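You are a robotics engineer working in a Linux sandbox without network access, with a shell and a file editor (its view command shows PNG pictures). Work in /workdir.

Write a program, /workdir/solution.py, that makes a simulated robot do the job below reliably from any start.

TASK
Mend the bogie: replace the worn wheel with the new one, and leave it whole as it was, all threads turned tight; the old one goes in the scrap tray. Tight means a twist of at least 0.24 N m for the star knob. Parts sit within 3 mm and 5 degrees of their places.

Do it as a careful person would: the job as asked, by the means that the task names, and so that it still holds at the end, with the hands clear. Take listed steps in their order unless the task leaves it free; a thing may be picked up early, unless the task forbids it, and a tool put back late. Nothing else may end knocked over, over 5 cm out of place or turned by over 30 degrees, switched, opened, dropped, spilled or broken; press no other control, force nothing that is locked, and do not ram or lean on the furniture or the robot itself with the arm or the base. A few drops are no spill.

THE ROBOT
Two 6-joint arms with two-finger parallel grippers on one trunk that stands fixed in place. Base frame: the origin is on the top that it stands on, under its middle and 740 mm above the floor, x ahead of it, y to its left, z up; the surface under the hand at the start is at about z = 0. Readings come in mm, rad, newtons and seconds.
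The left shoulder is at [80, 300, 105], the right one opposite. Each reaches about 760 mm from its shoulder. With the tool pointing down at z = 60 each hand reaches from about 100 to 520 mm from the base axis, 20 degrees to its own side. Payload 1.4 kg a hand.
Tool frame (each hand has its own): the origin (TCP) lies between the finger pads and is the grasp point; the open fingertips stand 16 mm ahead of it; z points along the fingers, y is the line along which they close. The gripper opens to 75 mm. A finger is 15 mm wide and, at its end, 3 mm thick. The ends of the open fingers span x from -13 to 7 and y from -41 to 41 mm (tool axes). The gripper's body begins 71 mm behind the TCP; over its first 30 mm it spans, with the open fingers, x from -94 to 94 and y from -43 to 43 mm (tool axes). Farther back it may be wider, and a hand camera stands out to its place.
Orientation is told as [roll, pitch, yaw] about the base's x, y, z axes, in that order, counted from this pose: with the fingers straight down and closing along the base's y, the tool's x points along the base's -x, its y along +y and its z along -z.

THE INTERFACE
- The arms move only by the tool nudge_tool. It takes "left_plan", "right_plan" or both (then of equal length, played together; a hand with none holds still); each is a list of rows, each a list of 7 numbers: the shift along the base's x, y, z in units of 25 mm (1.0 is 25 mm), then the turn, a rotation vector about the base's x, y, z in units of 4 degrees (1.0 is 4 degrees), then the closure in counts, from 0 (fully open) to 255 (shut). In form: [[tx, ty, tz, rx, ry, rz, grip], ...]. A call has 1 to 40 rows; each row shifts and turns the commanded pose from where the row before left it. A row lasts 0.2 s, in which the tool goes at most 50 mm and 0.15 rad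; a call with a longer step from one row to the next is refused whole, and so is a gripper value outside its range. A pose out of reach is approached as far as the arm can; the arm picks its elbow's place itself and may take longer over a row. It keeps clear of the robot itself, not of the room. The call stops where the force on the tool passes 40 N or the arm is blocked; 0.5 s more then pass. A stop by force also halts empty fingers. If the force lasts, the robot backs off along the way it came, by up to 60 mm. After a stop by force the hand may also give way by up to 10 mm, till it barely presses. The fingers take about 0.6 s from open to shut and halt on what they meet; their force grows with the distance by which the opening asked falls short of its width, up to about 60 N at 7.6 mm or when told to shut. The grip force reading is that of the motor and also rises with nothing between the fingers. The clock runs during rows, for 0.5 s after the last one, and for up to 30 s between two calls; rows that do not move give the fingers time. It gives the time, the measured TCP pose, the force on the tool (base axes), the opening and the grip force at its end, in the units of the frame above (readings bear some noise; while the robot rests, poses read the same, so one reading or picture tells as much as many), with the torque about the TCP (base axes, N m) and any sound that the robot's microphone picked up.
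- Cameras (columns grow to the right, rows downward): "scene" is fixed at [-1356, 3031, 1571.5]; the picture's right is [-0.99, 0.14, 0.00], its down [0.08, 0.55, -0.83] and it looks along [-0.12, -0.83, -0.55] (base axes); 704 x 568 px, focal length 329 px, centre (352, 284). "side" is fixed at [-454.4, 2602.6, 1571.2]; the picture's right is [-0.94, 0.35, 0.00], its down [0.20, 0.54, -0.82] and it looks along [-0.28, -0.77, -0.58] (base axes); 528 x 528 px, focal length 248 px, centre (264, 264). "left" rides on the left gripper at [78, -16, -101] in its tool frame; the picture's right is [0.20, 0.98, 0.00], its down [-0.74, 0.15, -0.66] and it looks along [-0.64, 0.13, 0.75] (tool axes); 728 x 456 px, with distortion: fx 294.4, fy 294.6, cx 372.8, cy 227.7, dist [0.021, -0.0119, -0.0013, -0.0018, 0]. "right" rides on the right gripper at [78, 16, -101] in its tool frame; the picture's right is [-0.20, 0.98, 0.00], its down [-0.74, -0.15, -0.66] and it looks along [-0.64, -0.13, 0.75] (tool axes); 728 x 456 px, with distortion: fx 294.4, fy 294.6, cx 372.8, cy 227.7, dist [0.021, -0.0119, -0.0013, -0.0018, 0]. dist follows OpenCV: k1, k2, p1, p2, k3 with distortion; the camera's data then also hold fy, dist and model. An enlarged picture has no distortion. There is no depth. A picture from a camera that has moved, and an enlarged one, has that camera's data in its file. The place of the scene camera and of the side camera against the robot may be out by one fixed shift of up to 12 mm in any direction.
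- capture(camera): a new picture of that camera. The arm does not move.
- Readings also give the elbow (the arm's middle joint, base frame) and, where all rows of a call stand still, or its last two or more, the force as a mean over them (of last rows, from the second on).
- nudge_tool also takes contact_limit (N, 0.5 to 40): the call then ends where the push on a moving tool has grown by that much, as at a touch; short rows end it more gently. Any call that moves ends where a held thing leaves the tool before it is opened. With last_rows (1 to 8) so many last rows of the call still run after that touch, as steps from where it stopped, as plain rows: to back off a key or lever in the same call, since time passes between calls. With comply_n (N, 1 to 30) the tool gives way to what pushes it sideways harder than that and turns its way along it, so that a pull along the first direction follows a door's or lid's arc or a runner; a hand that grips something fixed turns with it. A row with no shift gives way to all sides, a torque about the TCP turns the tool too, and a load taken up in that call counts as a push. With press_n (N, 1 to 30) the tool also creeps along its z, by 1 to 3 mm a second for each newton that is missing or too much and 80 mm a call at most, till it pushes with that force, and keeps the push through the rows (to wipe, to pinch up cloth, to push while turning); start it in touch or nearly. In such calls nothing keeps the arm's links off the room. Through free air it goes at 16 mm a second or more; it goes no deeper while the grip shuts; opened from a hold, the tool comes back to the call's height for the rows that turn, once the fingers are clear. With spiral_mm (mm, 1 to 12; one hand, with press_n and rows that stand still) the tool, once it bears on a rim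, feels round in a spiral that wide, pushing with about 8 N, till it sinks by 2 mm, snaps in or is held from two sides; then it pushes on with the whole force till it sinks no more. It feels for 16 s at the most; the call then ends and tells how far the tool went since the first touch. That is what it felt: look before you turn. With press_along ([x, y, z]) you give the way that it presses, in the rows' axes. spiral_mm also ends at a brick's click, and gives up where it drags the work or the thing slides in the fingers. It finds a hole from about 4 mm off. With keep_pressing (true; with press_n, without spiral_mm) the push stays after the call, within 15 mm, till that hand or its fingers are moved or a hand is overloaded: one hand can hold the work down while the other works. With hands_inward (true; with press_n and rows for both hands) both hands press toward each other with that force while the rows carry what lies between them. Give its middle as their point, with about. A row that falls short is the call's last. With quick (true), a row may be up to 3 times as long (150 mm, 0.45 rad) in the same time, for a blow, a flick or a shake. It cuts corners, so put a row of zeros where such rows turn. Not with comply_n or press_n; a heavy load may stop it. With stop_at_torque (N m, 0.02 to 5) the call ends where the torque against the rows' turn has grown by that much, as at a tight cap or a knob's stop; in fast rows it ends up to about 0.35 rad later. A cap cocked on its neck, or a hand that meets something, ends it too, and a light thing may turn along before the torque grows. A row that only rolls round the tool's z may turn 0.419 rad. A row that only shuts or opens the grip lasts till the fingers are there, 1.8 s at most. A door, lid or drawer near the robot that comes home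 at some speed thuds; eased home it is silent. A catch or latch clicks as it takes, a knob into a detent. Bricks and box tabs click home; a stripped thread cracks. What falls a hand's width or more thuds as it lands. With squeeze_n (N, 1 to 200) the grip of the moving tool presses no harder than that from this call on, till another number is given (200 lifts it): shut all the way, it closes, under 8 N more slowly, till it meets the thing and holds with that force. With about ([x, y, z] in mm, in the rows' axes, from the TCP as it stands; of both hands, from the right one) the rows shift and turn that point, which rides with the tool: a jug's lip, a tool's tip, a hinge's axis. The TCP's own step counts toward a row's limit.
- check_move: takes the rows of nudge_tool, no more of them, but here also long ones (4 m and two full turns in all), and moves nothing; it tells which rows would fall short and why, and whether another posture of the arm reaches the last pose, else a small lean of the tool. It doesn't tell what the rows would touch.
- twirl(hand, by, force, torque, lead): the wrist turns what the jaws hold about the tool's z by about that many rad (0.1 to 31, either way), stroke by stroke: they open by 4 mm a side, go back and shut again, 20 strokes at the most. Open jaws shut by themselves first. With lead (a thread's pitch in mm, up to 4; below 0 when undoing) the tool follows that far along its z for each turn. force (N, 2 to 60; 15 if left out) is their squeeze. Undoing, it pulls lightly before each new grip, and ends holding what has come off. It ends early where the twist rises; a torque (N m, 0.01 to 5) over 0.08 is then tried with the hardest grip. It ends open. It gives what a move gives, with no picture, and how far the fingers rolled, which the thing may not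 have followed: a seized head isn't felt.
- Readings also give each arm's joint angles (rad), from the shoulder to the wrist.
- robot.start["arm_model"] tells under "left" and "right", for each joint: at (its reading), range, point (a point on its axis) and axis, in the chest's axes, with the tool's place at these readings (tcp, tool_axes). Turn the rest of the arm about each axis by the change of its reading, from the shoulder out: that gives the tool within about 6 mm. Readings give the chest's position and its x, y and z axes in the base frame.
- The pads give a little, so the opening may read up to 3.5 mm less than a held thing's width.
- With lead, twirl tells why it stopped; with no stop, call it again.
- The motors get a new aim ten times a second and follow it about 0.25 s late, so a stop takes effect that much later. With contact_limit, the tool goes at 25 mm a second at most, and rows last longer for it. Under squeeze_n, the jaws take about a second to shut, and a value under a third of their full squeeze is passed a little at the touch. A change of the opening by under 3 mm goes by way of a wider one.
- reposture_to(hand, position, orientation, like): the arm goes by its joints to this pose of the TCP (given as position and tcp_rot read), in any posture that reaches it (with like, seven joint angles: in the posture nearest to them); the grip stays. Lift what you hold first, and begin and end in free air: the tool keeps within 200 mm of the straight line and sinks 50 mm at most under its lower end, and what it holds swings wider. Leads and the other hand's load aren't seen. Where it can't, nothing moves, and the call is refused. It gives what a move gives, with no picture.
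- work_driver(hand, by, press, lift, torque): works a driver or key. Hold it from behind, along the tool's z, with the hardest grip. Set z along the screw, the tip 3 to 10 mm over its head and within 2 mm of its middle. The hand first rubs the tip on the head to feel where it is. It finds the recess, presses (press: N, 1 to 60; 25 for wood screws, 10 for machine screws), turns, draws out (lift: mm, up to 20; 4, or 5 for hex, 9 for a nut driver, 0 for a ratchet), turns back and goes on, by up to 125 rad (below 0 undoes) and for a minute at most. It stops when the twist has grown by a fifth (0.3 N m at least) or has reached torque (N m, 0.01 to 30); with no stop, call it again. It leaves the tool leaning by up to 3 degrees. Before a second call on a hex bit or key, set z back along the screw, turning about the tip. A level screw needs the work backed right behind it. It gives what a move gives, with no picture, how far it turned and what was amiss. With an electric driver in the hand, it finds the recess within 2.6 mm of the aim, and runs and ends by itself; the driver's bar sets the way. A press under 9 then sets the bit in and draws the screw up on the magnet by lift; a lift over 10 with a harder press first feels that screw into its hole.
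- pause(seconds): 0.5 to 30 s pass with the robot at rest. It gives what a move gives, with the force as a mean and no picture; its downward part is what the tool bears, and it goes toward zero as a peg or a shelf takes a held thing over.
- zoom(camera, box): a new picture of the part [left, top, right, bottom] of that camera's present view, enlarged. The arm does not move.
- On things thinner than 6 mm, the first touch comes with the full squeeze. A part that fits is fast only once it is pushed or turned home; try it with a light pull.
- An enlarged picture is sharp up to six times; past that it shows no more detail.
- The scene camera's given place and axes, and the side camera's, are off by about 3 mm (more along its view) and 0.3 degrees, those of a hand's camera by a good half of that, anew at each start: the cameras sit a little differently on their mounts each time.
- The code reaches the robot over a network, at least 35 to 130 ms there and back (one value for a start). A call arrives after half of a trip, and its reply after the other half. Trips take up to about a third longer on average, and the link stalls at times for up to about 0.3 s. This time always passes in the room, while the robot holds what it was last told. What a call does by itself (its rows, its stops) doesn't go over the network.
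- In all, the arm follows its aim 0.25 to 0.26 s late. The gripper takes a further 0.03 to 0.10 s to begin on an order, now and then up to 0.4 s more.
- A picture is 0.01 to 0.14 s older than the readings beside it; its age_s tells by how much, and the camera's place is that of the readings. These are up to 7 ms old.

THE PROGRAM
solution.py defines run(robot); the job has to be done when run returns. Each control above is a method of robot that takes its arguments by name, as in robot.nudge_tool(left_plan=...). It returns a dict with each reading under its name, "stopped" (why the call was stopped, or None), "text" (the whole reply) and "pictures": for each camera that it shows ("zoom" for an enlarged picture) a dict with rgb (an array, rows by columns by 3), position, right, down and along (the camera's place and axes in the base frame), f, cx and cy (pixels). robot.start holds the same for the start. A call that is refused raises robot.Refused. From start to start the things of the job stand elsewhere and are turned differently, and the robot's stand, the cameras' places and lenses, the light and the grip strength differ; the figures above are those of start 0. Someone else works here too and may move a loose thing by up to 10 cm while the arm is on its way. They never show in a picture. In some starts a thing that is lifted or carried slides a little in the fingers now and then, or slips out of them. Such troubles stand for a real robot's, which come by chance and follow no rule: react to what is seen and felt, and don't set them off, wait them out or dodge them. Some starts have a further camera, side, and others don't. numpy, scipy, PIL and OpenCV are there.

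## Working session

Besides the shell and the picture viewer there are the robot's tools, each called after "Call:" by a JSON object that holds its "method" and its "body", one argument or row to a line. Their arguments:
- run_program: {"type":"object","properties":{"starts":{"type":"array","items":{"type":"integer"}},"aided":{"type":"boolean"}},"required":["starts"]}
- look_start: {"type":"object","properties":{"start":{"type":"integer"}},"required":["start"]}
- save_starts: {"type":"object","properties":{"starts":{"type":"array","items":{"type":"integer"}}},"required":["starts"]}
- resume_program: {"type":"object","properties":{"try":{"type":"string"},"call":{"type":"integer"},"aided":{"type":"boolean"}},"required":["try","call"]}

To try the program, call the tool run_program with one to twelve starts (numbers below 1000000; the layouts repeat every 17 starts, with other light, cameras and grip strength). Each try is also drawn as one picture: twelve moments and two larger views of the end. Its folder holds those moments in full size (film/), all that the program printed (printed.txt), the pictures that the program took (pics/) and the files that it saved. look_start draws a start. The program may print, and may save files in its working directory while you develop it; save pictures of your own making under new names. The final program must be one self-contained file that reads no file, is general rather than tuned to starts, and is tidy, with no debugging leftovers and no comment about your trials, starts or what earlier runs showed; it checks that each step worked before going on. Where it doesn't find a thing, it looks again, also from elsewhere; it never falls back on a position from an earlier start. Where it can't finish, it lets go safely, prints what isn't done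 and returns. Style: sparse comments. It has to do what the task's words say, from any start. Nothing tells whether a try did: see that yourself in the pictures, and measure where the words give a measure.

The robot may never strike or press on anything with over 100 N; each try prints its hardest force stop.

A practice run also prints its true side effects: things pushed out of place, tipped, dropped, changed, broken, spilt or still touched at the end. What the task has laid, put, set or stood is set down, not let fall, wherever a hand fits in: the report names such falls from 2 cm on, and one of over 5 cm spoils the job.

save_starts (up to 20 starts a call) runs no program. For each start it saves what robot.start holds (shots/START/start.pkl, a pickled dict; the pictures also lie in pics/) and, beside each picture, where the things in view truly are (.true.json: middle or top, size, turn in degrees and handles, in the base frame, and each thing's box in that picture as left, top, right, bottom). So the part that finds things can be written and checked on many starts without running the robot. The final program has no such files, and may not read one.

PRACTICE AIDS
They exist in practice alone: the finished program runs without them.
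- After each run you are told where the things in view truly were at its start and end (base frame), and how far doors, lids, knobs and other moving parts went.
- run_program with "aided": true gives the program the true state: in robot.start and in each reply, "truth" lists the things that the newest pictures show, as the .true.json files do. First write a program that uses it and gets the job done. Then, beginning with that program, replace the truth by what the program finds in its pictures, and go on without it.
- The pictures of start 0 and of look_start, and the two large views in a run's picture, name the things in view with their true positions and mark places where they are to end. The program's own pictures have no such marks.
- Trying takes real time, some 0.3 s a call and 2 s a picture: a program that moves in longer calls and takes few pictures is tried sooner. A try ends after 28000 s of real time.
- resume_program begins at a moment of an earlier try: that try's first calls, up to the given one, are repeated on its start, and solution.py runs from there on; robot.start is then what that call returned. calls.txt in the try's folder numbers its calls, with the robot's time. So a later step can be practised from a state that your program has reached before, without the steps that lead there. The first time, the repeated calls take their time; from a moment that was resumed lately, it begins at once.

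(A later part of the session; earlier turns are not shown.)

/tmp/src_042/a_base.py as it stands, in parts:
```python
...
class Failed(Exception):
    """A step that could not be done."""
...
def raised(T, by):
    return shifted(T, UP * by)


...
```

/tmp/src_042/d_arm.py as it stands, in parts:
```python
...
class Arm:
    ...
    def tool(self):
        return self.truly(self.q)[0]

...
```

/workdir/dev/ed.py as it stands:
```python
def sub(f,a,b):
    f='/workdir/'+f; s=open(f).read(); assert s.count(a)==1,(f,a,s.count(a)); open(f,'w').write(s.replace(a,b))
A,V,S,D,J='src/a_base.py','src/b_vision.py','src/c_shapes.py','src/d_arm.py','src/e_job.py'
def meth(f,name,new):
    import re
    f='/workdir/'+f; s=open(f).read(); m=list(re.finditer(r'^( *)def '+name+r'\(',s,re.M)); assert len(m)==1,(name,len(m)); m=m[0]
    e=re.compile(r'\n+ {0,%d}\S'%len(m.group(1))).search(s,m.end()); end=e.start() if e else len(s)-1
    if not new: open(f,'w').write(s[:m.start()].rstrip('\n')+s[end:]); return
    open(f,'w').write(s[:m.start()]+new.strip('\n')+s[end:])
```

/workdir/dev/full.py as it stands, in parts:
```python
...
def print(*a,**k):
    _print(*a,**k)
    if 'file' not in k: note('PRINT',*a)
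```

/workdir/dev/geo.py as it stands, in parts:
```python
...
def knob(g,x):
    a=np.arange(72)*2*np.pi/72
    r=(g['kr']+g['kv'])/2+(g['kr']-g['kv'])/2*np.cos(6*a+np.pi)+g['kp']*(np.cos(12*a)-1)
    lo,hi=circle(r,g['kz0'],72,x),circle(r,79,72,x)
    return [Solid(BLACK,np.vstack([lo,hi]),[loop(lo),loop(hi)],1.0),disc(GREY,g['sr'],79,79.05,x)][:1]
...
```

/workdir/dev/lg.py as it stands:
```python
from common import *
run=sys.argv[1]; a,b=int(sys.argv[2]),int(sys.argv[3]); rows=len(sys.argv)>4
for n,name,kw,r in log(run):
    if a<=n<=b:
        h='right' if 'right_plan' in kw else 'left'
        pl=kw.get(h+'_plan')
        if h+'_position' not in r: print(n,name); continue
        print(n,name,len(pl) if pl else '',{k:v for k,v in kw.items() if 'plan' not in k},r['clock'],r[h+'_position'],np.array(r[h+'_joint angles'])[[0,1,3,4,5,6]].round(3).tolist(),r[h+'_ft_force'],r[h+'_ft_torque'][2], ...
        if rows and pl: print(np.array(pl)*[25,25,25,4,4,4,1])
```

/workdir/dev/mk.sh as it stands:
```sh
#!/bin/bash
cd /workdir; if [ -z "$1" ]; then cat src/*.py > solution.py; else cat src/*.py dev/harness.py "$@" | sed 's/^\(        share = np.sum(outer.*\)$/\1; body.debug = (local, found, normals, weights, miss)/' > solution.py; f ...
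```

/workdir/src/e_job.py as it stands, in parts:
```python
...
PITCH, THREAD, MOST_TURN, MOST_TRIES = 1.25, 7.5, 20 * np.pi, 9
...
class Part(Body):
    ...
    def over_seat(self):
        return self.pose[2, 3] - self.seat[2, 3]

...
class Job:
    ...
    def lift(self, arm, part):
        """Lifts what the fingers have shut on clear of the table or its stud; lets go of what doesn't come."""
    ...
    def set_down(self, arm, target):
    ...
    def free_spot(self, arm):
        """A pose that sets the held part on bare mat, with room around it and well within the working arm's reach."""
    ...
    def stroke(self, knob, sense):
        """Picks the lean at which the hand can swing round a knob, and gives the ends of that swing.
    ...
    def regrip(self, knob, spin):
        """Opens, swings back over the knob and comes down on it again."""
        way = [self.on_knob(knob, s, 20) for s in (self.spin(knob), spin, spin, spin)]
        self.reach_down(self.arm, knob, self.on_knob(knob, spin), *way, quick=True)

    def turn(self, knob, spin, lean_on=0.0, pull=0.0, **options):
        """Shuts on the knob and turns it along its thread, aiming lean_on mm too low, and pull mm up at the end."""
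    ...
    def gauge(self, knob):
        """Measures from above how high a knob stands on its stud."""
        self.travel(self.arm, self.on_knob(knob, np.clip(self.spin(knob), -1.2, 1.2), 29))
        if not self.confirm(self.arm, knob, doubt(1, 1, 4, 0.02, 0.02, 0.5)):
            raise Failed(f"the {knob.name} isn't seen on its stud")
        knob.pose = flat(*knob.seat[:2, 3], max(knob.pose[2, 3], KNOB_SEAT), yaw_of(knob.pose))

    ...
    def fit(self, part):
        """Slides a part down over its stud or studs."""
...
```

```bash
cd /workdir; export OMP_NUM_THREADS=1; f(){ echo "== $1"; grep "turn\|confirm\|PRINT" runs/$1/trace.txt | awk -v a=$2 -v b=$3 '$1>=a && $1<=b' | cut -c1-200; python3 dev/lg.py $1 $4 $5 | cut -c1-200 | grep nudge; }; f 044_start200 57 80 70 78; f 044_start208 38 60 51 58;  grep -n "left the tool" runs/041_start2041/trace.txt; grep -l "have lost" runs/*/printed.txt; grep "turn\|confirm\|PRINT" runs/041_start2041/trace.txt | awk '$1>=66 && $1<=95' | cut -c1-200; for r in 044_start201 044_start209; do echo $r; grep "turn\|confirm\|PRINT\|find" runs/$r/trace.txt | awk '$1>=68 && $1<=92' | cut -c1-200; done
```

```text
== 044_start200
57 turn True 146.3 over 7.04 spin 1.99 [-0.1  1.  -0.3  0.5  0.5 -0. ] [ -1.4   0.6 -13.9] -0.08 32.1 [([209.0, 102.0, 78.0], 135.0, 0)]
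59 turn True 154.3 over 7.5 spin 2.0 [ 0.6 -0.1 12.8 -0.8  0.3 -0. ] [ 1.1  0.4 -2.3] -0.06 32.6 [([210.0, 103.0, 91.0], -21.0, 1)]
62 PRINT DROPPED lift right knob 62 [ 0.4  1.4 24.2]
62 PRINT Trying again: the right knob isn't in the fingers.
69   confirm right knob True (0.77, 0.86, 3) [219.5 103.9  69. ] yaw -19.1 tilt 0.6 [([209.0, 102.0, 78.0], -23.0, 0)]
71 PRINT   [71] stopped in row 10 (left hand): the held thing left the tool
71 PRINT Trying again: the fingers have lost the right knob.
75   confirm right knob True (0.79, 0.87, 3) [219.2 104.   68.9] yaw 4.0 tilt 1.1 [([209.0, 102.0, 78.0], 0.0, 0)]
77 turn True 192.0 over 7.5 spin 1.99 [ 0.4 -0.9 11.9 -1.   0.5  0. ] [-0.2  1.4 -2.6] -0.06 32.3 [([210.0, 102.0, 93.0], -157.0, 0)]
79   confirm right knob True (0.93, 1.0, 1) [220.9 104.4  94. ] yaw -153.7 tilt 0.4 [([210.0, 102.0, 104.0], -157.0, 0)]
70 nudge_tool 12 {'quick': True} 176.2 [211.2, 118.2, 90.4] [1.042, -0.058, 2.018, 1.225, 1.548, -1.328] [0.3, 0.2, 1.7] 0.05 47.3 
71 nudge_tool 15 {'quick': True} 179.0 [221.8, 92.8, 94.2] [0.808, 0.058, 1.885, 1.129, 1.52, 0.422] [-3.6, 1.2, -0.5] 0.01 0.0 stopped in row 10 (left hand): the held thing left the tool; the command
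72 nudge_tool 5 {} 181.0 [224.3, 96.1, 115.7] [0.813, 0.07, 1.787, 1.23, 1.518, 0.279] [-1.3, 1.7, -1.8] 0.07 47.4 
74 nudge_tool 8 {'quick': True} 184.3 [205.0, 110.9, 119.5] [0.846, 0.079, 1.778, 1.339, 1.546, 0.293] [0.6, -0.2, 1.1] -0.05 47.4 
76 nudge_tool 13 {'quick': True} 188.2 [212.0, 119.6, 88.3] [1.044, -0.063, 2.033, 1.21, 1.559, -1.332] [-0.1, 1.1, 2.3] 0.03 47.4 
77 nudge_tool 15 {'quick': True} 192.0 [211.7, 108.6, 103.2] [0.702, -0.134, 2.042, 1.272, 1.532, 1.874] [-0.2, 1.4, -2.6] -0.06 32.3 
78 nudge_tool 3 {} 193.2 [213.0, 109.1, 113.9] [0.695, -0.134, 2.0, 1.316, 1.531, 1.869] [-0.5, 0.0, -2.4] 0.06 32.3 
== 044_start208
38 turn True 118.1 over 7.5 spin 1.98 [ 0.4  0.4  0.4  0.4  0.8 -0. ] [ -1.7  -0.1 -11. ] -0.07 32.1 [([309.0, 102.0, 78.0], -87.0, 0)]
40 turn True 126.5 over 7.5 spin 1.99 [ 0.7 -0.4 13.2 -0.7  0.3  0. ] [-0.1  0.3 -3. ] -0.07 32.6 [([309.0, 102.0, 91.0], 131.0, 1)]
43 PRINT DROPPED lift right knob 43 [ 1.7  0.4 26.7]
43 PRINT Trying again: the right knob isn't in the fingers.
50   confirm right knob True (0.87, 0.96, 3) [308.7 101.6  68.8] yaw -175.3 tilt 0.5 [([309.0, 102.0, 78.0], 126.0, 0)]
52 PRINT   [52] stopped in row 11 (left hand): the held thing left the tool
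52 PRINT Trying again: the fingers have lost the right knob.
56   confirm right knob True (0.79, 0.89, 3) [308.7 101.5  68.7] yaw 171.5 tilt 0.3 [([309.0, 102.0, 78.0], 112.0, 0)]
58 turn True 180.1 over 7.44 spin 1.99 [ 0.1 -2.1 12.4 -0.6  0.  -0. ] [ 0.1  0.5 -3. ] -0.07 32.0 [([308.0, 100.0, 93.0], -30.0, 1)]
60   confirm right knob True (0.89, 0.96, 1) [308.6 100.   95.3] yaw 29.6 tilt 1.0 [([309.0, 100.0, 105.0], -30.0, 0)]
51 nudge_tool 13 {'quick': True} 162.6 [310.9, 105.1, 88.2] [0.789, 0.166, 1.789, 1.197, 1.55, -1.674] [0.6, -0.2, 0.9] 0.04 46.9 
52 nudge_tool 16 {'quick': True} 165.6 [329.2, 92.8, 92.9] [0.607, 0.33, 1.557, 1.152, 1.536, 0.253] [-4.0, 1.8, -1.0] 0.04 0.0 stopped in row 11 (left hand): the held thing left the tool; the command
53 nudge_tool 5 {} 167.6 [330.7, 94.9, 118.9] [0.607, 0.332, 1.45, 1.258, 1.536, 0.187] [-1.8, 1.7, -1.7] 0.03 47.6 
55 nudge_tool 8 {'quick': True} 171.8 [305.0, 104.2, 110.7] [0.637, 0.368, 1.452, 1.365, 1.555, 0.195] [-0.7, 2.7, 0.4] -0.05 47.6 
57 nudge_tool 14 {'quick': True} 176.1 [310.4, 106.1, 87.4] [0.791, 0.166, 1.792, 1.201, 1.56, -1.684] [0.7, -0.4, 2.1] 0.07 47.6 
58 nudge_tool 16 {'quick': True} 180.1 [307.9, 99.1, 103.7] [0.536, 0.127, 1.778, 1.243, 1.546, 1.862] [0.1, 0.5, -3.0] -0.07 32.0 
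51:76 PRINT   [76] stopped in row 11 (left hand): the held thing left the tool
57:82 PRINT   [82] stopped in row 14 (left hand): the held thing left the tool
runs/031_start52/printed.txt
runs/041_start2041/printed.txt
runs/044_start200/printed.txt
runs/044_start205/printed.txt
runs/044_start208/printed.txt
66 turn True 202.0 over 4.16 spin 2.04 [-0.1 -1.4  1.5 -0.6  0.2  0. ] [ -0.6  -0.8 -12.8] -0.07 32.8 [([259.0, 298.0, 75.0], 32.0, 0)]
68 turn True 210.8 over 5.0 spin 2.03 [ 0.1 -0.9  1.8 -0.6  0.4  0. ] [ -0.8  -2.  -10.5] -0.05 32.8 [([259.0, 298.0, 75.0], -88.0, 0)]
70 turn True 219.7 over 5.83 spin 2.03 [ 0.2 -1.8  2.  -0.8  0.   0. ] [ -0.8  -1.9 -14.7] -0.09 32.8 [([259.0, 298.0, 76.0], 153.0, 0)]
72 turn True 228.7 over 6.66 spin 2.04 [-0.2 -1.2  1.5 -0.5  0.2  0. ] [ -1.3  -1.7 -12.5] -0.08 32.6 [([259.0, 298.0, 77.0], 34.0, 0)]
74 turn True 237.7 over 7.49 spin 2.04 [-0.1 -1.7  4.  -0.8  0.   0. ] [-1.3  0.1 -4.9] 0.02 32.4 [([259.0, 298.0, 80.0], -84.0, 0)]
76 PRINT   [76] stopped in row 11 (left hand): the held thing left the tool
76 PRINT Trying again: the fingers have lost the left knob.
80   confirm left knob True (0.76, 0.89, 3) [260.9 295.1  68.7] yaw -86.9 tilt 0.8 [([259.0, 298.0, 78.0], -88.0, 0)]
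82 PRINT   [82] stopped in row 14 (left hand): the held thing left the tool
82 PRINT Trying again: the fingers have lost the left knob.
86   confirm left knob True (0.79, 0.91, 3) [260.7 295.   69.2] yaw -60.1 tilt 0.6 [([259.0, 298.0, 78.0], -121.0, 0)]
88 turn True 275.9 over 7.5 spin 2.04 [ 1.  -1.5 13.4  0.1 -0.6 -0. ] [-0.1  0.9 -1.7] 0.0 32.8 [([259.0, 297.0, 92.0], 120.0, 0)]
90   confirm left knob True (0.82, 0.97, 1) [260.9 294.3  93.3] yaw -178.5 tilt 1.0 [([260.0, 297.0, 103.0], 120.0, 0)]
93   confirm left knob True (0.75, 0.98, 1) [208.8 406.7  14.3] yaw 61.0 tilt 2.4 [([211.0, 411.0, 22.0], -1.0, 2)]
044_start201
69 turn True 225.4 over 7.5 spin 2.1 [-1.4  3.2 13.7  0.  -0.6 -0. ] [-0.9  1.  -2.3] -0.07 32.5 [([308.0, 300.0, 94.0], 94.0, 1)]
72 PRINT DROPPED lift left knob 72 [-0.1  1.2 26.2]
72 PRINT Trying again: the left knob isn't in the fingers.
74   find left knob True (0.45, 0.7, 3) [224.3 314.1   0.7] yaw 133.4 tilt 0.1 [([221.0, 309.0, 9.0], 15.0, 0)] 23
77   find left knob True (0.23, 0.85, 3) [224.6 314.    0.1] yaw -165.2 tilt 0.2 [([221.0, 309.0, 9.0], 15.0, 0)] 31
80   confirm guard True (0.92, 0.98, 1) [310.8 252.1  51.8] yaw -91.6 tilt 0.2 [([309.0, 250.0, 65.0], -90.0, 0)]
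85   confirm guard True (0.95, 1.0, 1) [310.5 252.8  92.4] yaw -91.6 tilt 0.3 [([309.0, 251.0, 106.0], -90.0, 1)]
88   confirm guard True (0.92, 1.0, 1) [277.3 419.6  12.6] yaw -1.9 tilt 0.7 [([271.0, 416.0, 26.0], 0.0, 2)]
91   confirm guard True (0.92, 0.99, 1) [278.  421.   -0.3] yaw -1.2 tilt 0.8 [([272.0, 417.0, 13.0], 0.0, 0)]
044_start209
68 turn True 212.7 over 4.58 spin 2.08 [ 0.8  1.8 -0.8  0.7  0.3 -0. ] [ -0.8  -1.  -13.9] -0.09 32.6 [([259.0, 198.0, 75.0], 146.0, 0)]
70 turn True 221.2 over 5.34 spin 2.08 [ 0.6  1.   0.2  0.7  0.2 -0. ] [ -0.4  -0.9 -11.7] -0.04 32.6 [([259.0, 198.0, 76.0], 6.0, 0)]
72 turn True 229.6 over 6.1 spin 2.09 [ 0.5  0.9 -0.4  0.4  0.5 -0. ] [  0.3  -1.6 -12.8] -0.07 32.0 [([259.0, 198.0, 77.0], -135.0, 0)]
74 turn True 238.1 over 6.87 spin 2.08 [ 0.9  2.2  0.2  0.6  0.3 -0. ] [  0.   -1.4 -11.8] -0.09 32.6 [([259.0, 198.0, 77.0], 84.0, 0)]
76 turn True 246.6 over 7.5 spin 2.1 [ 0.9  3.9 11.8  0.3 -0.5  0. ] [-0.1  1.3 -2. ] -0.01 32.6 [([258.0, 199.0, 90.0], -55.0, 1)]
79 PRINT DROPPED lift left knob 79 [ 0.4  2.1 24.5]
79 PRINT Trying again: the left knob isn't in the fingers.
81   find left knob False (0.21, 0.86, 3) [261.  201.8  64.1] yaw -51.5 tilt 0.2 [] 41
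83   find left knob False (0.06, 0.75, 3) [261.  201.8  64.1] yaw -51.5 tilt 0.2 [] 50
85   find left knob False (0.17, 0.85, 3) [261.  201.8  64.1] yaw -51.5 tilt 0.2 [] 56
87   find left knob False (0.26, 1.0, 3) [261.  201.8  64.1] yaw -51.5 tilt 0.2 [] 69
89   find left knob False (0.16, 0.9, 3) [261.  201.8  64.1] yaw -51.5 tilt 0.2 [] 72
91   find left knob False (0.0, 0.0, 36) [261.  201.8  64.1] yaw -51.5 tilt 0.2 [] 74
```

```bash
cd /workdir; python3 - <<'E'
import sys; sys.path.insert(0,'dev'); sys.dont_write_bytecode=True
from ed import *
meth(J,'unscrew','''
    def unscrew(self, knob):
        """Undoes a knob till a pull lifts it. Near the end of its thread, a pull also comes before each stroke."""
        first, last = self.stroke(knob, 1)
        self.gauge(knob)
        for _ in np.arange(0, MOST_TURN, last - first):
            self.regrip(knob, first)
            before = self.arm.tool[2, 3]
            for spin in (first, last) if knob.over_seat() > THREAD - PITCH else (last,):
                self.turn(knob, spin, pull=11, quick=True)
                rise = self.arm.tool[2, 3] - before
                if rise > 5.5:
                    knob.pose = raised(knob.pose, rise - 1)
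                    return self.lift(self.arm, knob)
        raise Failed(f"the {knob.name} doesn't come off")
''')
E
cat > dev/loose.py <<'E'

# take a knob off, put it back loose, take it off again
def _loop(s,knob):
    take=s.take
    s.take(knob)
    for i in range(4):
        s.take=lambda p,lean=0: None
        try: s.fit(knob)
        finally: del s.take
        n=R.n; s.unscrew(knob); print('loose knob off in',R.n-n,'calls')
    s.set_down(s.arm,s.free_spot(s.arm))
Job.steps=lambda s: [(lambda k: _loop(s,k),s.knobs[int(os.getcwd()[-1])%2],'loop')]
E
dev/mk.sh dev/full.py dev/loose.py
```

```text
(no output)
```

Call:
{"method": "run_program", "body": {
  "starts": [200,205,208,201],
  "aided": true
}}

```text
start 200: the program ran to its end; ended at 292 s after 171 calls; force stops 0; side effects: none; picture: runs/045_start200/film.png
truly, at the start (base frame, mm): leaflet middle [494.0, 202.0, 133.0], turned -83.0 degrees; scrap tray middle [209.0, 430.0, 18.0], turned -90.0 degrees
truly, at the end (base frame, mm): wheel middle [128.0, 7.0, 13.0], turned -158.0 degrees; wheel guard middle [209.0, 150.0, 65.0], turned -90.0 degrees; star knob middle [130.0, 95.0, 9.0], turned -125.0 degrees; worn wheel middle [209.0, 102.0, 38.0], turned -90.0 degrees; scrap tray top [209.0, 430.0, 4.0], turned -90.0 degrees; scrap tray middle [209.0, 430.0, 18.0], turned -90.0 degrees; leaflet middle [494.0, 202.0, 133.0], turned -83.0 degrees
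loose knob off in 6 calls
loose knob off in 6 calls
loose knob off in 6 calls
loose knob off in 6 calls
done
real 279 cpu 32

start 205: the program ran to its end; ended at 269 s after 136 calls; force stops 0; side effects: none; picture: runs/045_start205/film.png
truly, at the start (base frame, mm): leaflet middle [497.0, 206.0, 133.0], turned -106.0 degrees; scrap tray middle [259.0, 530.0, 18.0], turned -90.0 degrees
truly, at the end (base frame, mm): wheel middle [269.0, 78.0, 13.0], turned 139.0 degrees; wheel guard middle [259.0, 250.0, 65.0], turned -90.0 degrees; star knob middle [173.0, 126.0, 9.0], turned 149.0 degrees; worn wheel middle [259.0, 202.0, 38.0], turned -90.0 degrees; scrap tray top [259.0, 530.0, 4.0], turned -90.0 degrees; scrap tray middle [259.0, 530.0, 18.0], turned -90.0 degrees; leaflet middle [497.0, 206.0, 133.0], turned -106.0 degrees
loose knob off in 6 calls
loose knob off in 6 calls
loose knob off in 6 calls
loose knob off in 6 calls
done
real 256 cpu 29

start 208: the program ran to its end; ended at 255 s after 127 calls; force stops 0; side effects: none; picture: runs/045_start208/film.png
truly, at the start (base frame, mm): wheel middle [430.0, 199.0, 13.0], turned 34.0 degrees; scrap tray top [309.0, 430.0, 4.0], turned -90.0 degrees; scrap tray middle [309.0, 430.0, 18.0], turned -90.0 degrees; leaflet middle [638.0, 241.0, 133.0], turned -83.0 degrees
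truly, at the end (base frame, mm): wheel middle [309.0, 198.0, 38.0], turned -90.0 degrees; wheel middle [430.0, 199.0, 13.0], turned 34.0 degrees; wheel guard middle [309.0, 150.0, 65.0], turned -90.0 degrees; star knob middle [309.0, 198.0, 70.0], turned -90.0 degrees; star knob middle [232.0, 52.0, 9.0], turned 99.0 degrees; worn wheel middle [309.0, 102.0, 38.0], turned -90.0 degrees; scrap tray top [309.0, 430.0, 4.0], turned -90.0 degrees; scrap tray middle [309.0, 430.0, 18.0], turned -90.0 degrees
loose knob off in 6 calls
loose knob off in 7 calls
loose knob off in 6 calls
loose knob off in 6 calls
done
real 240 cpu 28

start 201: the program ran to its end; ended at 251 s after 138 calls; force stops 0; side effects: none; picture: runs/045_start201/film.png
truly, at the start (base frame, mm): wheel middle [309.0, 298.0, 38.0], turned -90.0 degrees; wheel guard middle [309.0, 250.0, 65.0], turned -90.0 degrees; star knob middle [309.0, 298.0, 70.0], turned -90.0 degrees; leaflet middle [577.0, 147.0, 133.0], turned -74.0 degrees; scrap tray middle [309.0, 530.0, 18.0], turned -90.0 degrees
truly, at the end (base frame, mm): wheel middle [309.0, 298.0, 38.0], turned -90.0 degrees; wheel middle [275.0, 62.0, 13.0], turned -157.0 degrees; wheel guard middle [309.0, 250.0, 65.0], turned -90.0 degrees; star knob middle [234.0, 384.0, 9.0], turned 162.0 degrees; star knob middle [309.0, 202.0, 70.0], turned -90.0 degrees; worn wheel middle [309.0, 202.0, 38.0], turned -90.0 degrees; scrap tray top [309.0, 530.0, 4.0], turned -90.0 degrees; scrap tray middle [309.0, 530.0, 18.0], turned -90.0 degrees
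loose knob off in 6 calls
loose knob off in 6 calls
loose knob off in 6 calls
loose knob off in 6 calls
done
real 250 cpu 29
```

```bash
cd /workdir; cp /tmp/sol_042.py solution.py; export OMP_NUM_THREADS=1; cat dev/sh2.py; grep "find\|PRINT" runs/044_start207/trace.txt | awk '$1>=227' | cut -c1-150 | head -40;  grep "find\|PRINT" runs/044_start209/trace.txt | awk '$1>=91 && $1<125' | cut -c1-170; grep "find\|PRINT" runs/044_start208/trace.txt | awk '$1>=162 && $1<172' | cut -c1-170
```

```text
from common import *
ims=[];names=[]
for a in sys.argv[3:]:
    run,idx=a.split(':'); L={e[0]:e for e in log(run) if e[3]['pictures']}
    for i in idx.split(','): ims.append(pic_of(L[int(i)])['rgb'][::-1,::-1].copy()); names.append(run[-2:]+':'+i)
montage(ims,'pics/a.png',int(sys.argv[1]),int(sys.argv[2]),names)
227 PRINT DROPPED hover left knob 227 [ 2.8 -0.8 17.6]
227 PRINT Trying again: the left knob isn't in the fingers.
229   find left knob False (0.19, 0.92, 3) [315.4 199.4  76.1] yaw -117.1 tilt 0.2 [] 91
231   find left knob False (0.11, 0.8, 3) [315.4 199.4  76.1] yaw -117.1 tilt 0.2 [] 97
233   find left knob False (0.02, 0.84, 3) [315.4 199.4  76.1] yaw -117.1 tilt 0.2 [] 121
235   find left knob False (0.26, 0.62, 3) [315.4 199.4  76.1] yaw -117.1 tilt 0.2 [] 136
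237   find left knob False (0.09, 0.61, 3) [315.4 199.4  76.1] yaw -117.1 tilt 0.2 [] 143
239   find left knob False (0.09, 0.42, 3) [315.4 199.4  76.1] yaw -117.1 tilt 0.2 [] 147
241   find left knob False (0.09, 0.54, 3) [315.4 199.4  76.1] yaw -117.1 tilt 0.2 [] 160
243   find left knob False (0.22, 0.54, 3) [315.4 199.4  76.1] yaw -117.1 tilt 0.2 [] 181
245   find left knob False (0.31, 1.0, 3) [315.4 199.4  76.1] yaw -117.1 tilt 0.2 [] 196
247   find left knob False (0.33, 0.72, 3) [315.4 199.4  76.1] yaw -117.1 tilt 0.2 [] 203
249   find left knob False (0.23, 0.96, 3) [315.4 199.4  76.1] yaw -117.1 tilt 0.2 [] 215
251   find left knob False (0.09, 0.51, 3) [315.4 199.4  76.1] yaw -117.1 tilt 0.2 [] 222
253   find left knob False (0.0, 0.0, 0) [315.4 199.4  76.1] yaw -117.1 tilt 0.2 [] 222
255   find left knob False (0.14, 0.58, 3) [315.4 199.4  76.1] yaw -117.1 tilt 0.2 [] 238
257   find left knob False (0.21, 0.55, 3) [315.4 199.4  76.1] yaw -117.1 tilt 0.2 [] 245
259   find left knob False (0.32, 0.8, 3) [315.4 199.4  76.1] yaw -117.1 tilt 0.2 [] 254
261   find left knob False (0.13, 0.69, 3) [315.4 199.4  76.1] yaw -117.1 tilt 0.2 [] 269
263   find left knob False (0.0, 0.0, 0) [315.4 199.4  76.1] yaw -117.1 tilt 0.2 [] 269
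265   find left knob False (0.0, 0.0, 0) [315.4 199.4  76.1] yaw -117.1 tilt 0.2 [] 270
267   find left knob False (0.12, 0.53, 3) [315.4 199.4  76.1] yaw -117.1 tilt 0.2 [] 274
269   find left knob False (0.15, 0.66, 3) [315.4 199.4  76.1] yaw -117.1 tilt 0.2 [] 279
271   find left knob False (0.0, 0.0, 96) [315.4 199.4  76.1] yaw -117.1 tilt 0.2 [] 284
273   find left knob False (0.2, 0.7, 3) [315.4 199.4  76.1] yaw -117.1 tilt 0.2 [] 302
275   find left knob False (0.23, 0.62, 3) [315.4 199.4  76.1] yaw -117.1 tilt 0.2 [] 323
277   find left knob False (0.12, 0.58, 3) [315.4 199.4  76.1] yaw -117.1 tilt 0.2 [] 340
279   find left knob False (0.07, 0.61, 3) [315.4 199.4  76.1] yaw -117.1 tilt 0.2 [] 346
281   find left knob False (0.31, 0.89, 3) [315.4 199.4  76.1] yaw -117.1 tilt 0.2 [] 366
283   find left knob False (0.2, 0.6, 3) [315.4 199.4  76.1] yaw -117.1 tilt 0.2 [] 377
285   find left knob False (0.09, 0.67, 3) [315.4 199.4  76.1] yaw -117.1 tilt 0.2 [] 384
287   find left knob False (0.11, 0.43, 3) [315.4 199.4  76.1] yaw -117.1 tilt 0.2 [] 387
289   find left knob False (0.11, 0.55, 3) [315.4 199.4  76.1] yaw -117.1 tilt 0.2 [] 398
291   find left knob False (0.26, 1.0, 3) [315.4 199.4  76.1] yaw -117.1 tilt 0.2 [] 423
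293   find left knob False (0.23, 0.57, 3) [315.4 199.4  76.1] yaw -117.1 tilt 0.2 [] 437
295   find left knob False (0.0, 0.0, 72) [315.4 199.4  76.1] yaw -117.1 tilt 0.2 [] 441
297   find left knob False (0.22, 0.95, 3) [315.4 199.4  76.1] yaw -117.1 tilt 0.2 [] 454
299   find left knob False (0.0, 0.0, 60) [315.4 199.4  76.1] yaw -117.1 tilt 0.2 [] 457
299 PRINT FAILED the left knob isn't to be found 299
299 PRINT real 1578 cpu 457
91   find left knob False (0.0, 0.0, 36) [261.  201.8  64.1] yaw -51.5 tilt 0.2 [] 74
93   find left knob False (0.12, 0.59, 3) [261.  201.8  64.1] yaw -51.5 tilt 0.2 [] 80
95   find left knob False (0.21, 0.86, 3) [261.  201.8  64.1] yaw -51.5 tilt 0.2 [] 102
97   find left knob True (0.27, 0.62, 3) [130.7 209.9   0.4] yaw 6.2 tilt 0.1 [([129.0, 207.0, 9.0], -54.0, 0)] 128
100   find left knob True (0.13, 0.3, 3) [130.3 209.5   0.5] yaw 65.8 tilt 0.1 [([129.0, 207.0, 9.0], -54.0, 0)] 131
162 PRINT DROPPED hover guard 162 [ 1.2  1.3 45.9]
162 PRINT Trying again: the guard isn't in the fingers.
164   find guard True (0.65, 0.86, 20) [349.9 142.3  33.7] yaw 38.2 tilt 91.3 [([336.0, 143.0, 33.0], -90.0, 90)] 68
167   find guard True (0.64, 0.78, 21) [351.9 142.4  39.4] yaw 103.6 tilt 107.8 [([336.0, 143.0, 33.0], -90.0, 90)] 72
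167 PRINT Trying again: the left hand can't get to where the guard is or has to go.
168   find guard True (0.62, 0.79, 41) [350.  142.2  45.3] yaw 57.1 tilt 107.7 [([336.0, 143.0, 33.0], -90.0, 90)] 78
171   find guard True (0.62, 0.77, 21) [350.5 141.3  43. ] yaw 125.0 tilt 106.2 [([336.0, 143.0, 33.0], -90.0, 90)] 82
171 PRINT Trying again: the left hand can't get to where the guard is or has to go.
```

```bash
cd /workdir; export OMP_NUM_THREADS=1; python3 dev/sh2.py 3 520 044_start207:229,231,249,251 044_start208:164,167 044_start209:81,83,95
```

```text
(no output)
```

View /workdir/pics/a.png

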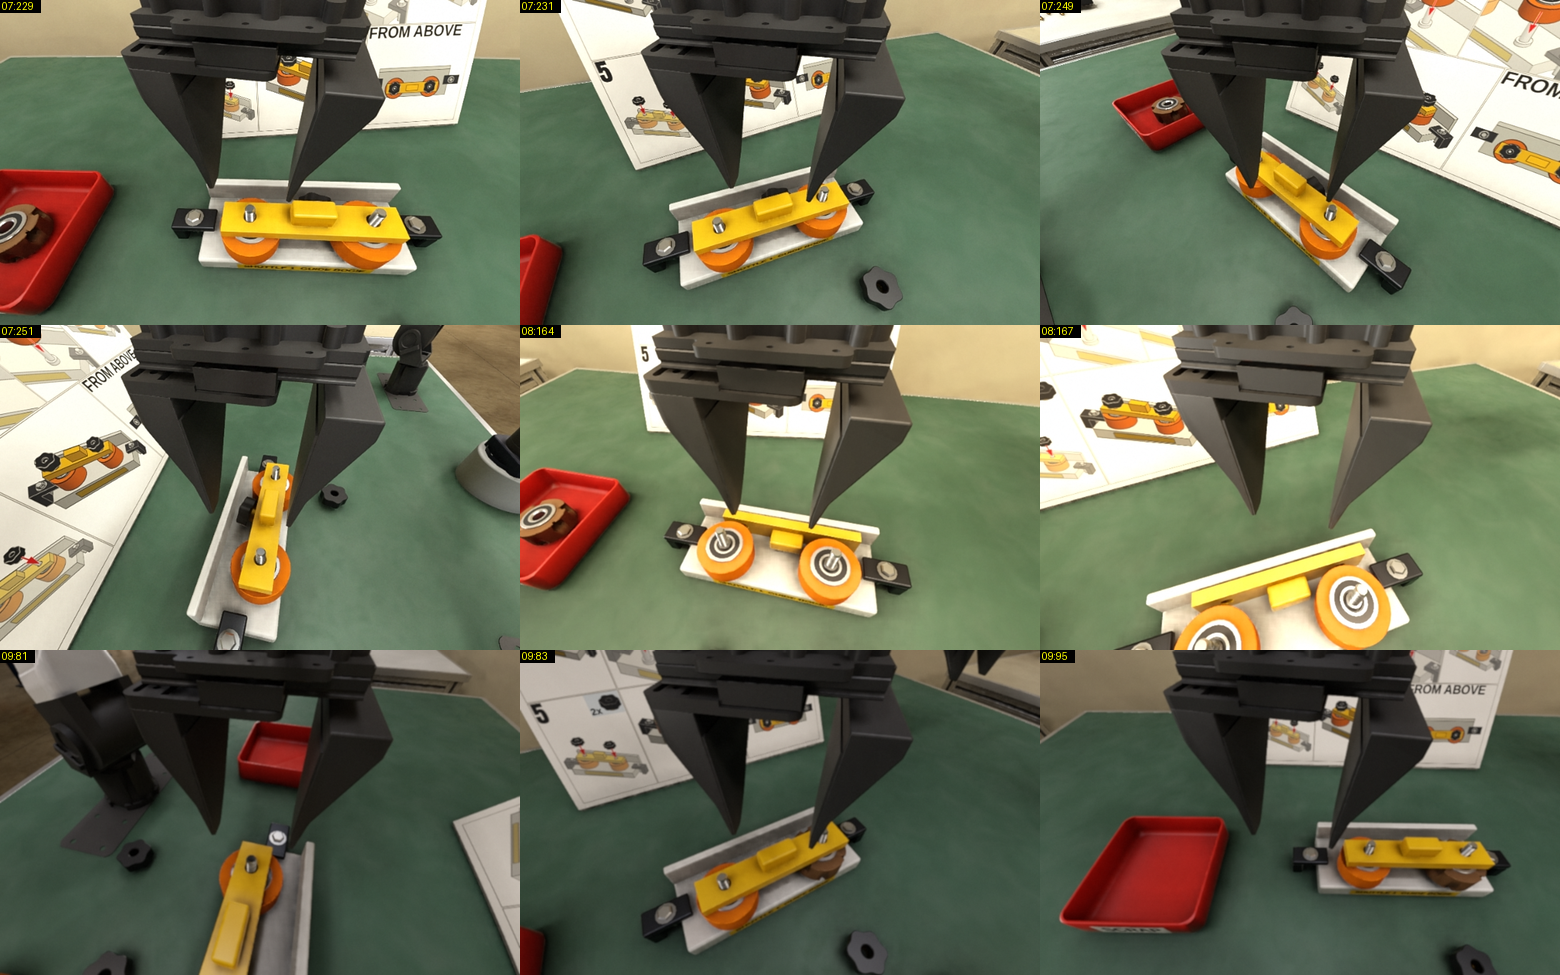

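```bash
cd /workdir; dev/mk.sh; awk 'length>120' solution.py; diff /tmp/sol_042.py solution.py; cp solution.py /tmp/sol_046.py; rm -rf /tmp/src_046; cp -r src /tmp/src_046
```

```text
950c950
<             leaning = -5 < clearance(apply(place, part.points), self.things(part)) < 6
---
>             leaning = -7 < clearance(apply(place, part.points), self.things(part)) < 6
1272a1273
>         self.check_hold(arm)
1366a1368
>         """Undoes a knob till a pull lifts it. Near the end of its thread, a pull also comes before each stroke."""
1372,1376c1374,1379
<             self.turn(knob, last, pull=11, quick=True)
<             rise = self.arm.tool[2, 3] - before
<             if rise > 5.5:
<                 knob.pose = raised(knob.pose, rise - 1)
<                 return self.lift(self.arm, knob)
---
>             for spin in (first, last) if knob.over_seat() > THREAD - PITCH else (last,):
>                 self.turn(knob, spin, pull=11, quick=True)
>                 rise = self.arm.tool[2, 3] - before
>                 if rise > 5.5:
>                     knob.pose = raised(knob.pose, rise - 1)
>                     return self.lift(self.arm, knob)
```

Call:
{"method": "run_program", "body": {
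  "starts": [4000,4001,4002,4003,4004,4005,4006,4007,4008,4009,4010,4011]
}}

```text
start 4000: the program ran to its end; ended at 719 s after 300 calls; force stops 1, the hardest at 40 N; side effects: none; picture: runs/046_start4000/film.png
truly, at the start (base frame, mm): scrap tray top [259.0, 430.0, 4.0], turned -90.0 degrees; scrap tray middle [259.0, 430.0, 18.0], turned -90.0 degrees; leaflet middle [577.0, 137.0, 133.0], turned -91.0 degrees
truly, at the end (base frame, mm): wheel middle [259.0, 198.0, 38.0], turned -90.0 degrees; wheel middle [259.0, 102.0, 38.0], turned -14.0 degrees; wheel guard middle [259.0, 150.0, 65.0], turned -91.0 degrees; star knob middle [259.0, 198.0, 70.0], turned 141.0 degrees; star knob middle [259.0, 102.0, 70.0], turned -63.0 degrees; worn wheel middle [257.0, 434.0, 17.0], turned -27.0 degrees; scrap tray top [259.0, 430.0, 4.0], turned -90.0 degrees; scrap tray middle [259.0, 430.0, 18.0], turned -90.0 degrees; leaflet middle [577.0, 137.0, 133.0], turned -91.0 degrees
Done: the new wheel is in, both knobs are tight and the worn wheel is in the scrap tray.

start 4001: the program ran to its end; ended at 702 s after 292 calls; force stops 0; side effects: none; picture: runs/046_start4001/film.png
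truly, at the start (base frame, mm): wheel middle [309.0, 198.0, 38.0], turned -90.0 degrees; wheel middle [159.0, -167.0, 13.0], turned -30.0 degrees; wheel guard middle [309.0, 150.0, 65.0], turned -90.0 degrees; star knob middle [309.0, 198.0, 70.0], turned -90.0 degrees; star knob middle [309.0, 102.0, 70.0], turned -90.0 degrees; worn wheel middle [309.0, 102.0, 38.0], turned -90.0 degrees; scrap tray top [309.0, 430.0, 4.0], turned -90.0 degrees; leaflet middle [575.0, 214.0, 133.0], turned -80.0 degrees; scrap tray middle [309.0, 430.0, 18.0], turned -90.0 degrees
truly, at the end (base frame, mm): wheel middle [309.0, 198.0, 38.0], turned -90.0 degrees; wheel middle [309.0, 102.0, 38.0], turned -6.0 degrees; wheel guard middle [309.0, 150.0, 65.0], turned -91.0 degrees; star knob middle [309.0, 198.0, 70.0], turned -90.0 degrees; star knob middle [309.0, 102.0, 70.0], turned 173.0 degrees; worn wheel middle [309.0, 432.0, 17.0], turned -41.0 degrees; scrap tray top [309.0, 430.0, 4.0], turned -90.0 degrees; scrap tray middle [309.0, 430.0, 18.0], turned -90.0 degrees; leaflet middle [575.0, 214.0, 133.0], turned -80.0 degrees
Done: the new wheel is in, both knobs are tight and the worn wheel is in the scrap tray.

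start 4002: the program ran to its end; ended at 729 s after 335 calls; force stops 0; side effects: none; picture: runs/046_start4002/film.png
truly, at the start (base frame, mm): wheel middle [323.0, -197.0, 13.0], turned -62.0 degrees; scrap tray top [309.0, 430.0, 4.0], turned -90.0 degrees; leaflet middle [514.0, 141.0, 133.0], turned -90.0 degrees; scrap tray middle [309.0, 430.0, 18.0], turned -90.0 degrees
truly, at the end (base frame, mm): wheel middle [309.0, 198.0, 38.0], turned -90.0 degrees; wheel middle [309.0, 102.0, 38.0], turned 50.0 degrees; wheel guard middle [309.0, 150.0, 65.0], turned -91.0 degrees; star knob middle [309.0, 198.0, 70.0], turned -121.0 degrees; star knob middle [309.0, 102.0, 70.0], turned 164.0 degrees; worn wheel middle [311.0, 432.0, 17.0], turned -64.0 degrees; scrap tray top [309.0, 430.0, 4.0], turned -90.0 degrees; scrap tray middle [309.0, 430.0, 18.0], turned -90.0 degrees; leaflet middle [514.0, 141.0, 133.0], turned -90.0 degrees
Done: the new wheel is in, both knobs are tight and the worn wheel is in the scrap tray.

start 4003: the program ran to its end; ended at 704 s after 307 calls; force stops 0; side effects: none; picture: runs/046_start4003/film.png
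truly, at the start (base frame, mm): wheel middle [394.0, 169.0, 38.0], turned -135.0 degrees; wheel guard middle [360.0, 135.0, 65.0], turned -135.0 degrees; star knob middle [394.0, 169.0, 70.0], turned -135.0 degrees; scrap tray top [558.0, 333.0, 4.0], turned -135.0 degrees; scrap tray middle [558.0, 333.0, 18.0], turned -135.0 degrees; leaflet middle [638.0, 0.0, 133.0], turned -147.0 degrees
truly, at the end (base frame, mm): wheel middle [394.0, 169.0, 38.0], turned -135.0 degrees; wheel middle [326.0, 101.0, 38.0], turned 0.0 degrees; wheel guard middle [360.0, 136.0, 65.0], turned -135.0 degrees; star knob middle [394.0, 169.0, 70.0], turned -145.0 degrees; star knob middle [326.0, 101.0, 70.0], turned -134.0 degrees; worn wheel middle [551.0, 324.0, 17.0], turned -3.0 degrees; scrap tray middle [558.0, 333.0, 18.0], turned -135.0 degrees
Done: the new wheel is in, both knobs are tight and the worn wheel is in the scrap tray.

start 4004: the program ran to its end; ended at 706 s after 301 calls; force stops 0; side effects: none; picture: runs/046_start4004/film.png
truly, at the start (base frame, mm): wheel middle [259.0, 248.0, 38.0], turned -90.0 degrees; wheel guard middle [259.0, 200.0, 65.0], turned -90.0 degrees; star knob middle [259.0, 248.0, 70.0], turned -90.0 degrees; star knob middle [259.0, 152.0, 70.0], turned -90.0 degrees; worn wheel middle [259.0, 152.0, 38.0], turned -90.0 degrees; scrap tray top [259.0, 480.0, 4.0], turned -90.0 degrees; leaflet middle [496.0, 166.0, 133.0], turned -72.0 degrees; scrap tray middle [259.0, 480.0, 18.0], turned -90.0 degrees
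truly, at the end (base frame, mm): wheel middle [259.0, 248.0, 38.0], turned -90.0 degrees; wheel middle [259.0, 152.0, 38.0], turned -81.0 degrees; wheel guard middle [259.0, 200.0, 65.0], turned -90.0 degrees; star knob middle [259.0, 248.0, 70.0], turned -62.0 degrees; star knob middle [259.0, 152.0, 70.0], turned -160.0 degrees; worn wheel middle [256.0, 478.0, 17.0], turned -31.0 degrees; scrap tray top [259.0, 480.0, 4.0], turned -90.0 degrees; scrap tray middle [259.0, 480.0, 18.0], turned -90.0 degrees; leaflet middle [496.0, 166.0, 133.0], turned -72.0 degrees
Trying again: the worn wheel isn't in the fingers.
Done: the new wheel is in, both knobs are tight and the worn wheel is in the scrap tray.

start 4005: the program ran to its end; ended at 759 s after 330 calls; force stops 0; side effects: none; picture: runs/046_start4005/film.png
truly, at the start (base frame, mm): wheel middle [259.0, 198.0, 38.0], turned -90.0 degrees; wheel middle [156.0, -10.0, 13.0], turned -108.0 degrees; wheel guard middle [259.0, 150.0, 65.0], turned -90.0 degrees; star knob middle [259.0, 198.0, 70.0], turned -90.0 degrees; star knob middle [259.0, 102.0, 70.0], turned -90.0 degrees; worn wheel middle [259.0, 102.0, 38.0], turned -90.0 degrees; scrap tray middle [259.0, 430.0, 18.0], turned -90.0 degrees; leaflet middle [519.0, 17.0, 133.0], turned -89.0 degrees
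truly, at the end (base frame, mm): wheel middle [259.0, 198.0, 38.0], turned -90.0 degrees; wheel middle [259.0, 102.0, 38.0], turned -69.0 degrees; wheel guard middle [259.0, 151.0, 65.0], turned -90.0 degrees; star knob middle [259.0, 198.0, 70.0], turned -165.0 degrees; star knob middle [259.0, 102.0, 70.0], turned -87.0 degrees; worn wheel middle [257.0, 434.0, 17.0], turned -29.0 degrees; scrap tray top [259.0, 430.0, 4.0], turned -90.0 degrees; scrap tray middle [259.0, 430.0, 18.0], turned -90.0 degrees
Done: the new wheel is in, both knobs are tight and the worn wheel is in the scrap tray.

start 4006: the program ran to its end; ended at 679 s after 292 calls; force stops 0; side effects: none; picture: runs/046_start4006/film.png
truly, at the start (base frame, mm): wheel middle [309.0, 298.0, 38.0], turned -90.0 degrees; wheel guard middle [309.0, 250.0, 65.0], turned -90.0 degrees; star knob middle [309.0, 298.0, 70.0], turned -90.0 degrees; scrap tray top [309.0, 530.0, 4.0], turned -90.0 degrees; leaflet middle [570.0, 316.0, 133.0], turned -103.0 degrees; scrap tray middle [309.0, 530.0, 18.0], turned -90.0 degrees
truly, at the end (base frame, mm): wheel middle [309.0, 298.0, 38.0], turned -90.0 degrees; wheel middle [309.0, 202.0, 38.0], turned 130.0 degrees; wheel guard middle [309.0, 250.0, 65.0], turned -91.0 degrees; star knob middle [309.0, 298.0, 70.0], turned -33.0 degrees; star knob middle [309.0, 202.0, 70.0], turned -54.0 degrees; worn wheel middle [308.0, 531.0, 17.0], turned -25.0 degrees; scrap tray top [309.0, 530.0, 4.0], turned -90.0 degrees; scrap tray middle [309.0, 530.0, 18.0], turned -90.0 degrees; leaflet middle [570.0, 316.0, 133.0], turned -103.0 degrees
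Done: the new wheel is in, both knobs are tight and the worn wheel is in the scrap tray.

start 4007: the program ran to its end; ended at 788 s after 353 calls; force stops 0; side effects: none; picture: runs/046_start4007/film.png
truly, at the start (base frame, mm): wheel middle [418.0, -126.0, 13.0], turned -4.0 degrees; scrap tray top [309.0, 430.0, 4.0], turned -90.0 degrees; leaflet middle [583.0, 262.0, 133.0], turned -90.0 degrees; scrap tray middle [309.0, 430.0, 18.0], turned -90.0 degrees
truly, at the end (base frame, mm): wheel middle [309.0, 198.0, 38.0], turned -90.0 degrees; wheel middle [309.0, 102.0, 38.0], turned 108.0 degrees; wheel guard middle [309.0, 150.0, 65.0], turned -90.0 degrees; star knob middle [309.0, 198.0, 70.0], turned -130.0 degrees; star knob middle [309.0, 102.0, 70.0], turned 168.0 degrees; scrap tray middle [309.0, 430.0, 18.0], turned -90.0 degrees; leaflet middle [583.0, 262.0, 133.0], turned -90.0 degrees
Done: the new wheel is in, both knobs are tight and the worn wheel is in the scrap tray.

start 4008: the program ran to its end; ended at 707 s after 306 calls; force stops 0; side effects: none; picture: runs/046_start4008/film.png
truly, at the start (base frame, mm): leaflet middle [494.0, 202.0, 133.0], turned -83.0 degrees; scrap tray middle [209.0, 430.0, 18.0], turned -90.0 degrees
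truly, at the end (base frame, mm): wheel middle [209.0, 198.0, 38.0], turned -90.0 degrees; wheel middle [209.0, 102.0, 38.0], turned -113.0 degrees; wheel guard middle [209.0, 150.0, 65.0], turned -90.0 degrees; star knob middle [209.0, 198.0, 70.0], turned -34.0 degrees; star knob middle [209.0, 102.0, 70.0], turned -151.0 degrees; worn wheel middle [207.0, 431.0, 17.0], turned -34.0 degrees; scrap tray top [209.0, 430.0, 4.0], turned -90.0 degrees; scrap tray middle [209.0, 430.0, 18.0], turned -90.0 degrees; leaflet middle [494.0, 202.0, 133.0], turned -83.0 degrees
Done: the new wheel is in, both knobs are tight and the worn wheel is in the scrap tray.

start 4009: the program ran to its end; ended at 671 s after 279 calls; force stops 0; side effects: none; picture: runs/046_start4009/film.png
truly, at the start (base frame, mm): wheel middle [309.0, 298.0, 38.0], turned -90.0 degrees; wheel guard middle [309.0, 250.0, 65.0], turned -90.0 degrees; star knob middle [309.0, 298.0, 70.0], turned -90.0 degrees; leaflet middle [577.0, 147.0, 133.0], turned -74.0 degrees; scrap tray middle [309.0, 530.0, 18.0], turned -90.0 degrees
truly, at the end (base frame, mm): wheel middle [309.0, 298.0, 38.0], turned -90.0 degrees; wheel middle [309.0, 202.0, 38.0], turned -120.0 degrees; wheel guard middle [309.0, 250.0, 65.0], turned -91.0 degrees; star knob middle [309.0, 298.0, 70.0], turned -41.0 degrees; star knob middle [309.0, 202.0, 70.0], turned -76.0 degrees; worn wheel middle [308.0, 530.0, 17.0], turned -29.0 degrees; scrap tray middle [309.0, 530.0, 18.0], turned -90.0 degrees
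Done: the new wheel is in, both knobs are tight and the worn wheel is in the scrap tray.

start 4010: the program ran to its end; ended at 670 s after 273 calls; force stops 0; side effects: none; picture: runs/046_start4010/film.png
truly, at the start (base frame, mm): wheel middle [309.0, 248.0, 38.0], turned -90.0 degrees; scrap tray top [309.0, 480.0, 4.0], turned -90.0 degrees; leaflet middle [570.0, 230.0, 133.0], turned -101.0 degrees; scrap tray middle [309.0, 480.0, 18.0], turned -90.0 degrees
truly, at the end (base frame, mm): wheel middle [309.0, 248.0, 38.0], turned -90.0 degrees; wheel middle [309.0, 152.0, 38.0], turned -118.0 degrees; wheel guard middle [309.0, 200.0, 65.0], turned -91.0 degrees; star knob middle [309.0, 248.0, 70.0], turned -59.0 degrees; star knob middle [309.0, 152.0, 70.0], turned -138.0 degrees; worn wheel middle [308.0, 481.0, 17.0], turned -27.0 degrees; scrap tray top [309.0, 480.0, 4.0], turned -90.0 degrees; scrap tray middle [309.0, 480.0, 18.0], turned -90.0 degrees; leaflet middle [570.0, 230.0, 133.0], turned -101.0 degrees
Done: the new wheel is in, both knobs are tight and the worn wheel is in the scrap tray.

start 4011: the program ran to its end; ended at 689 s after 294 calls; force stops 0; side effects: none; picture: runs/046_start4011/film.png
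truly, at the start (base frame, mm): wheel middle [309.0, 248.0, 38.0], turned -90.0 degrees; scrap tray top [309.0, 480.0, 4.0], turned -90.0 degrees; scrap tray middle [309.0, 480.0, 18.0], turned -90.0 degrees; leaflet middle [581.0, 70.0, 133.0], turned -79.0 degrees
truly, at the end (base frame, mm): wheel middle [309.0, 248.0, 38.0], turned -90.0 degrees; wheel middle [309.0, 152.0, 38.0], turned 142.0 degrees; wheel guard middle [309.0, 200.0, 65.0], turned -90.0 degrees; star knob middle [309.0, 248.0, 70.0], turned 15.0 degrees; star knob middle [309.0, 152.0, 70.0], turned -147.0 degrees; worn wheel middle [309.0, 479.0, 17.0], turned -38.0 degrees; scrap tray top [309.0, 480.0, 4.0], turned -90.0 degrees; scrap tray middle [309.0, 480.0, 18.0], turned -90.0 degrees; leaflet middle [581.0, 70.0, 133.0], turned -79.0 degrees
Done: the new wheel is in, both knobs are tight and the worn wheel is in the scrap tray.
```

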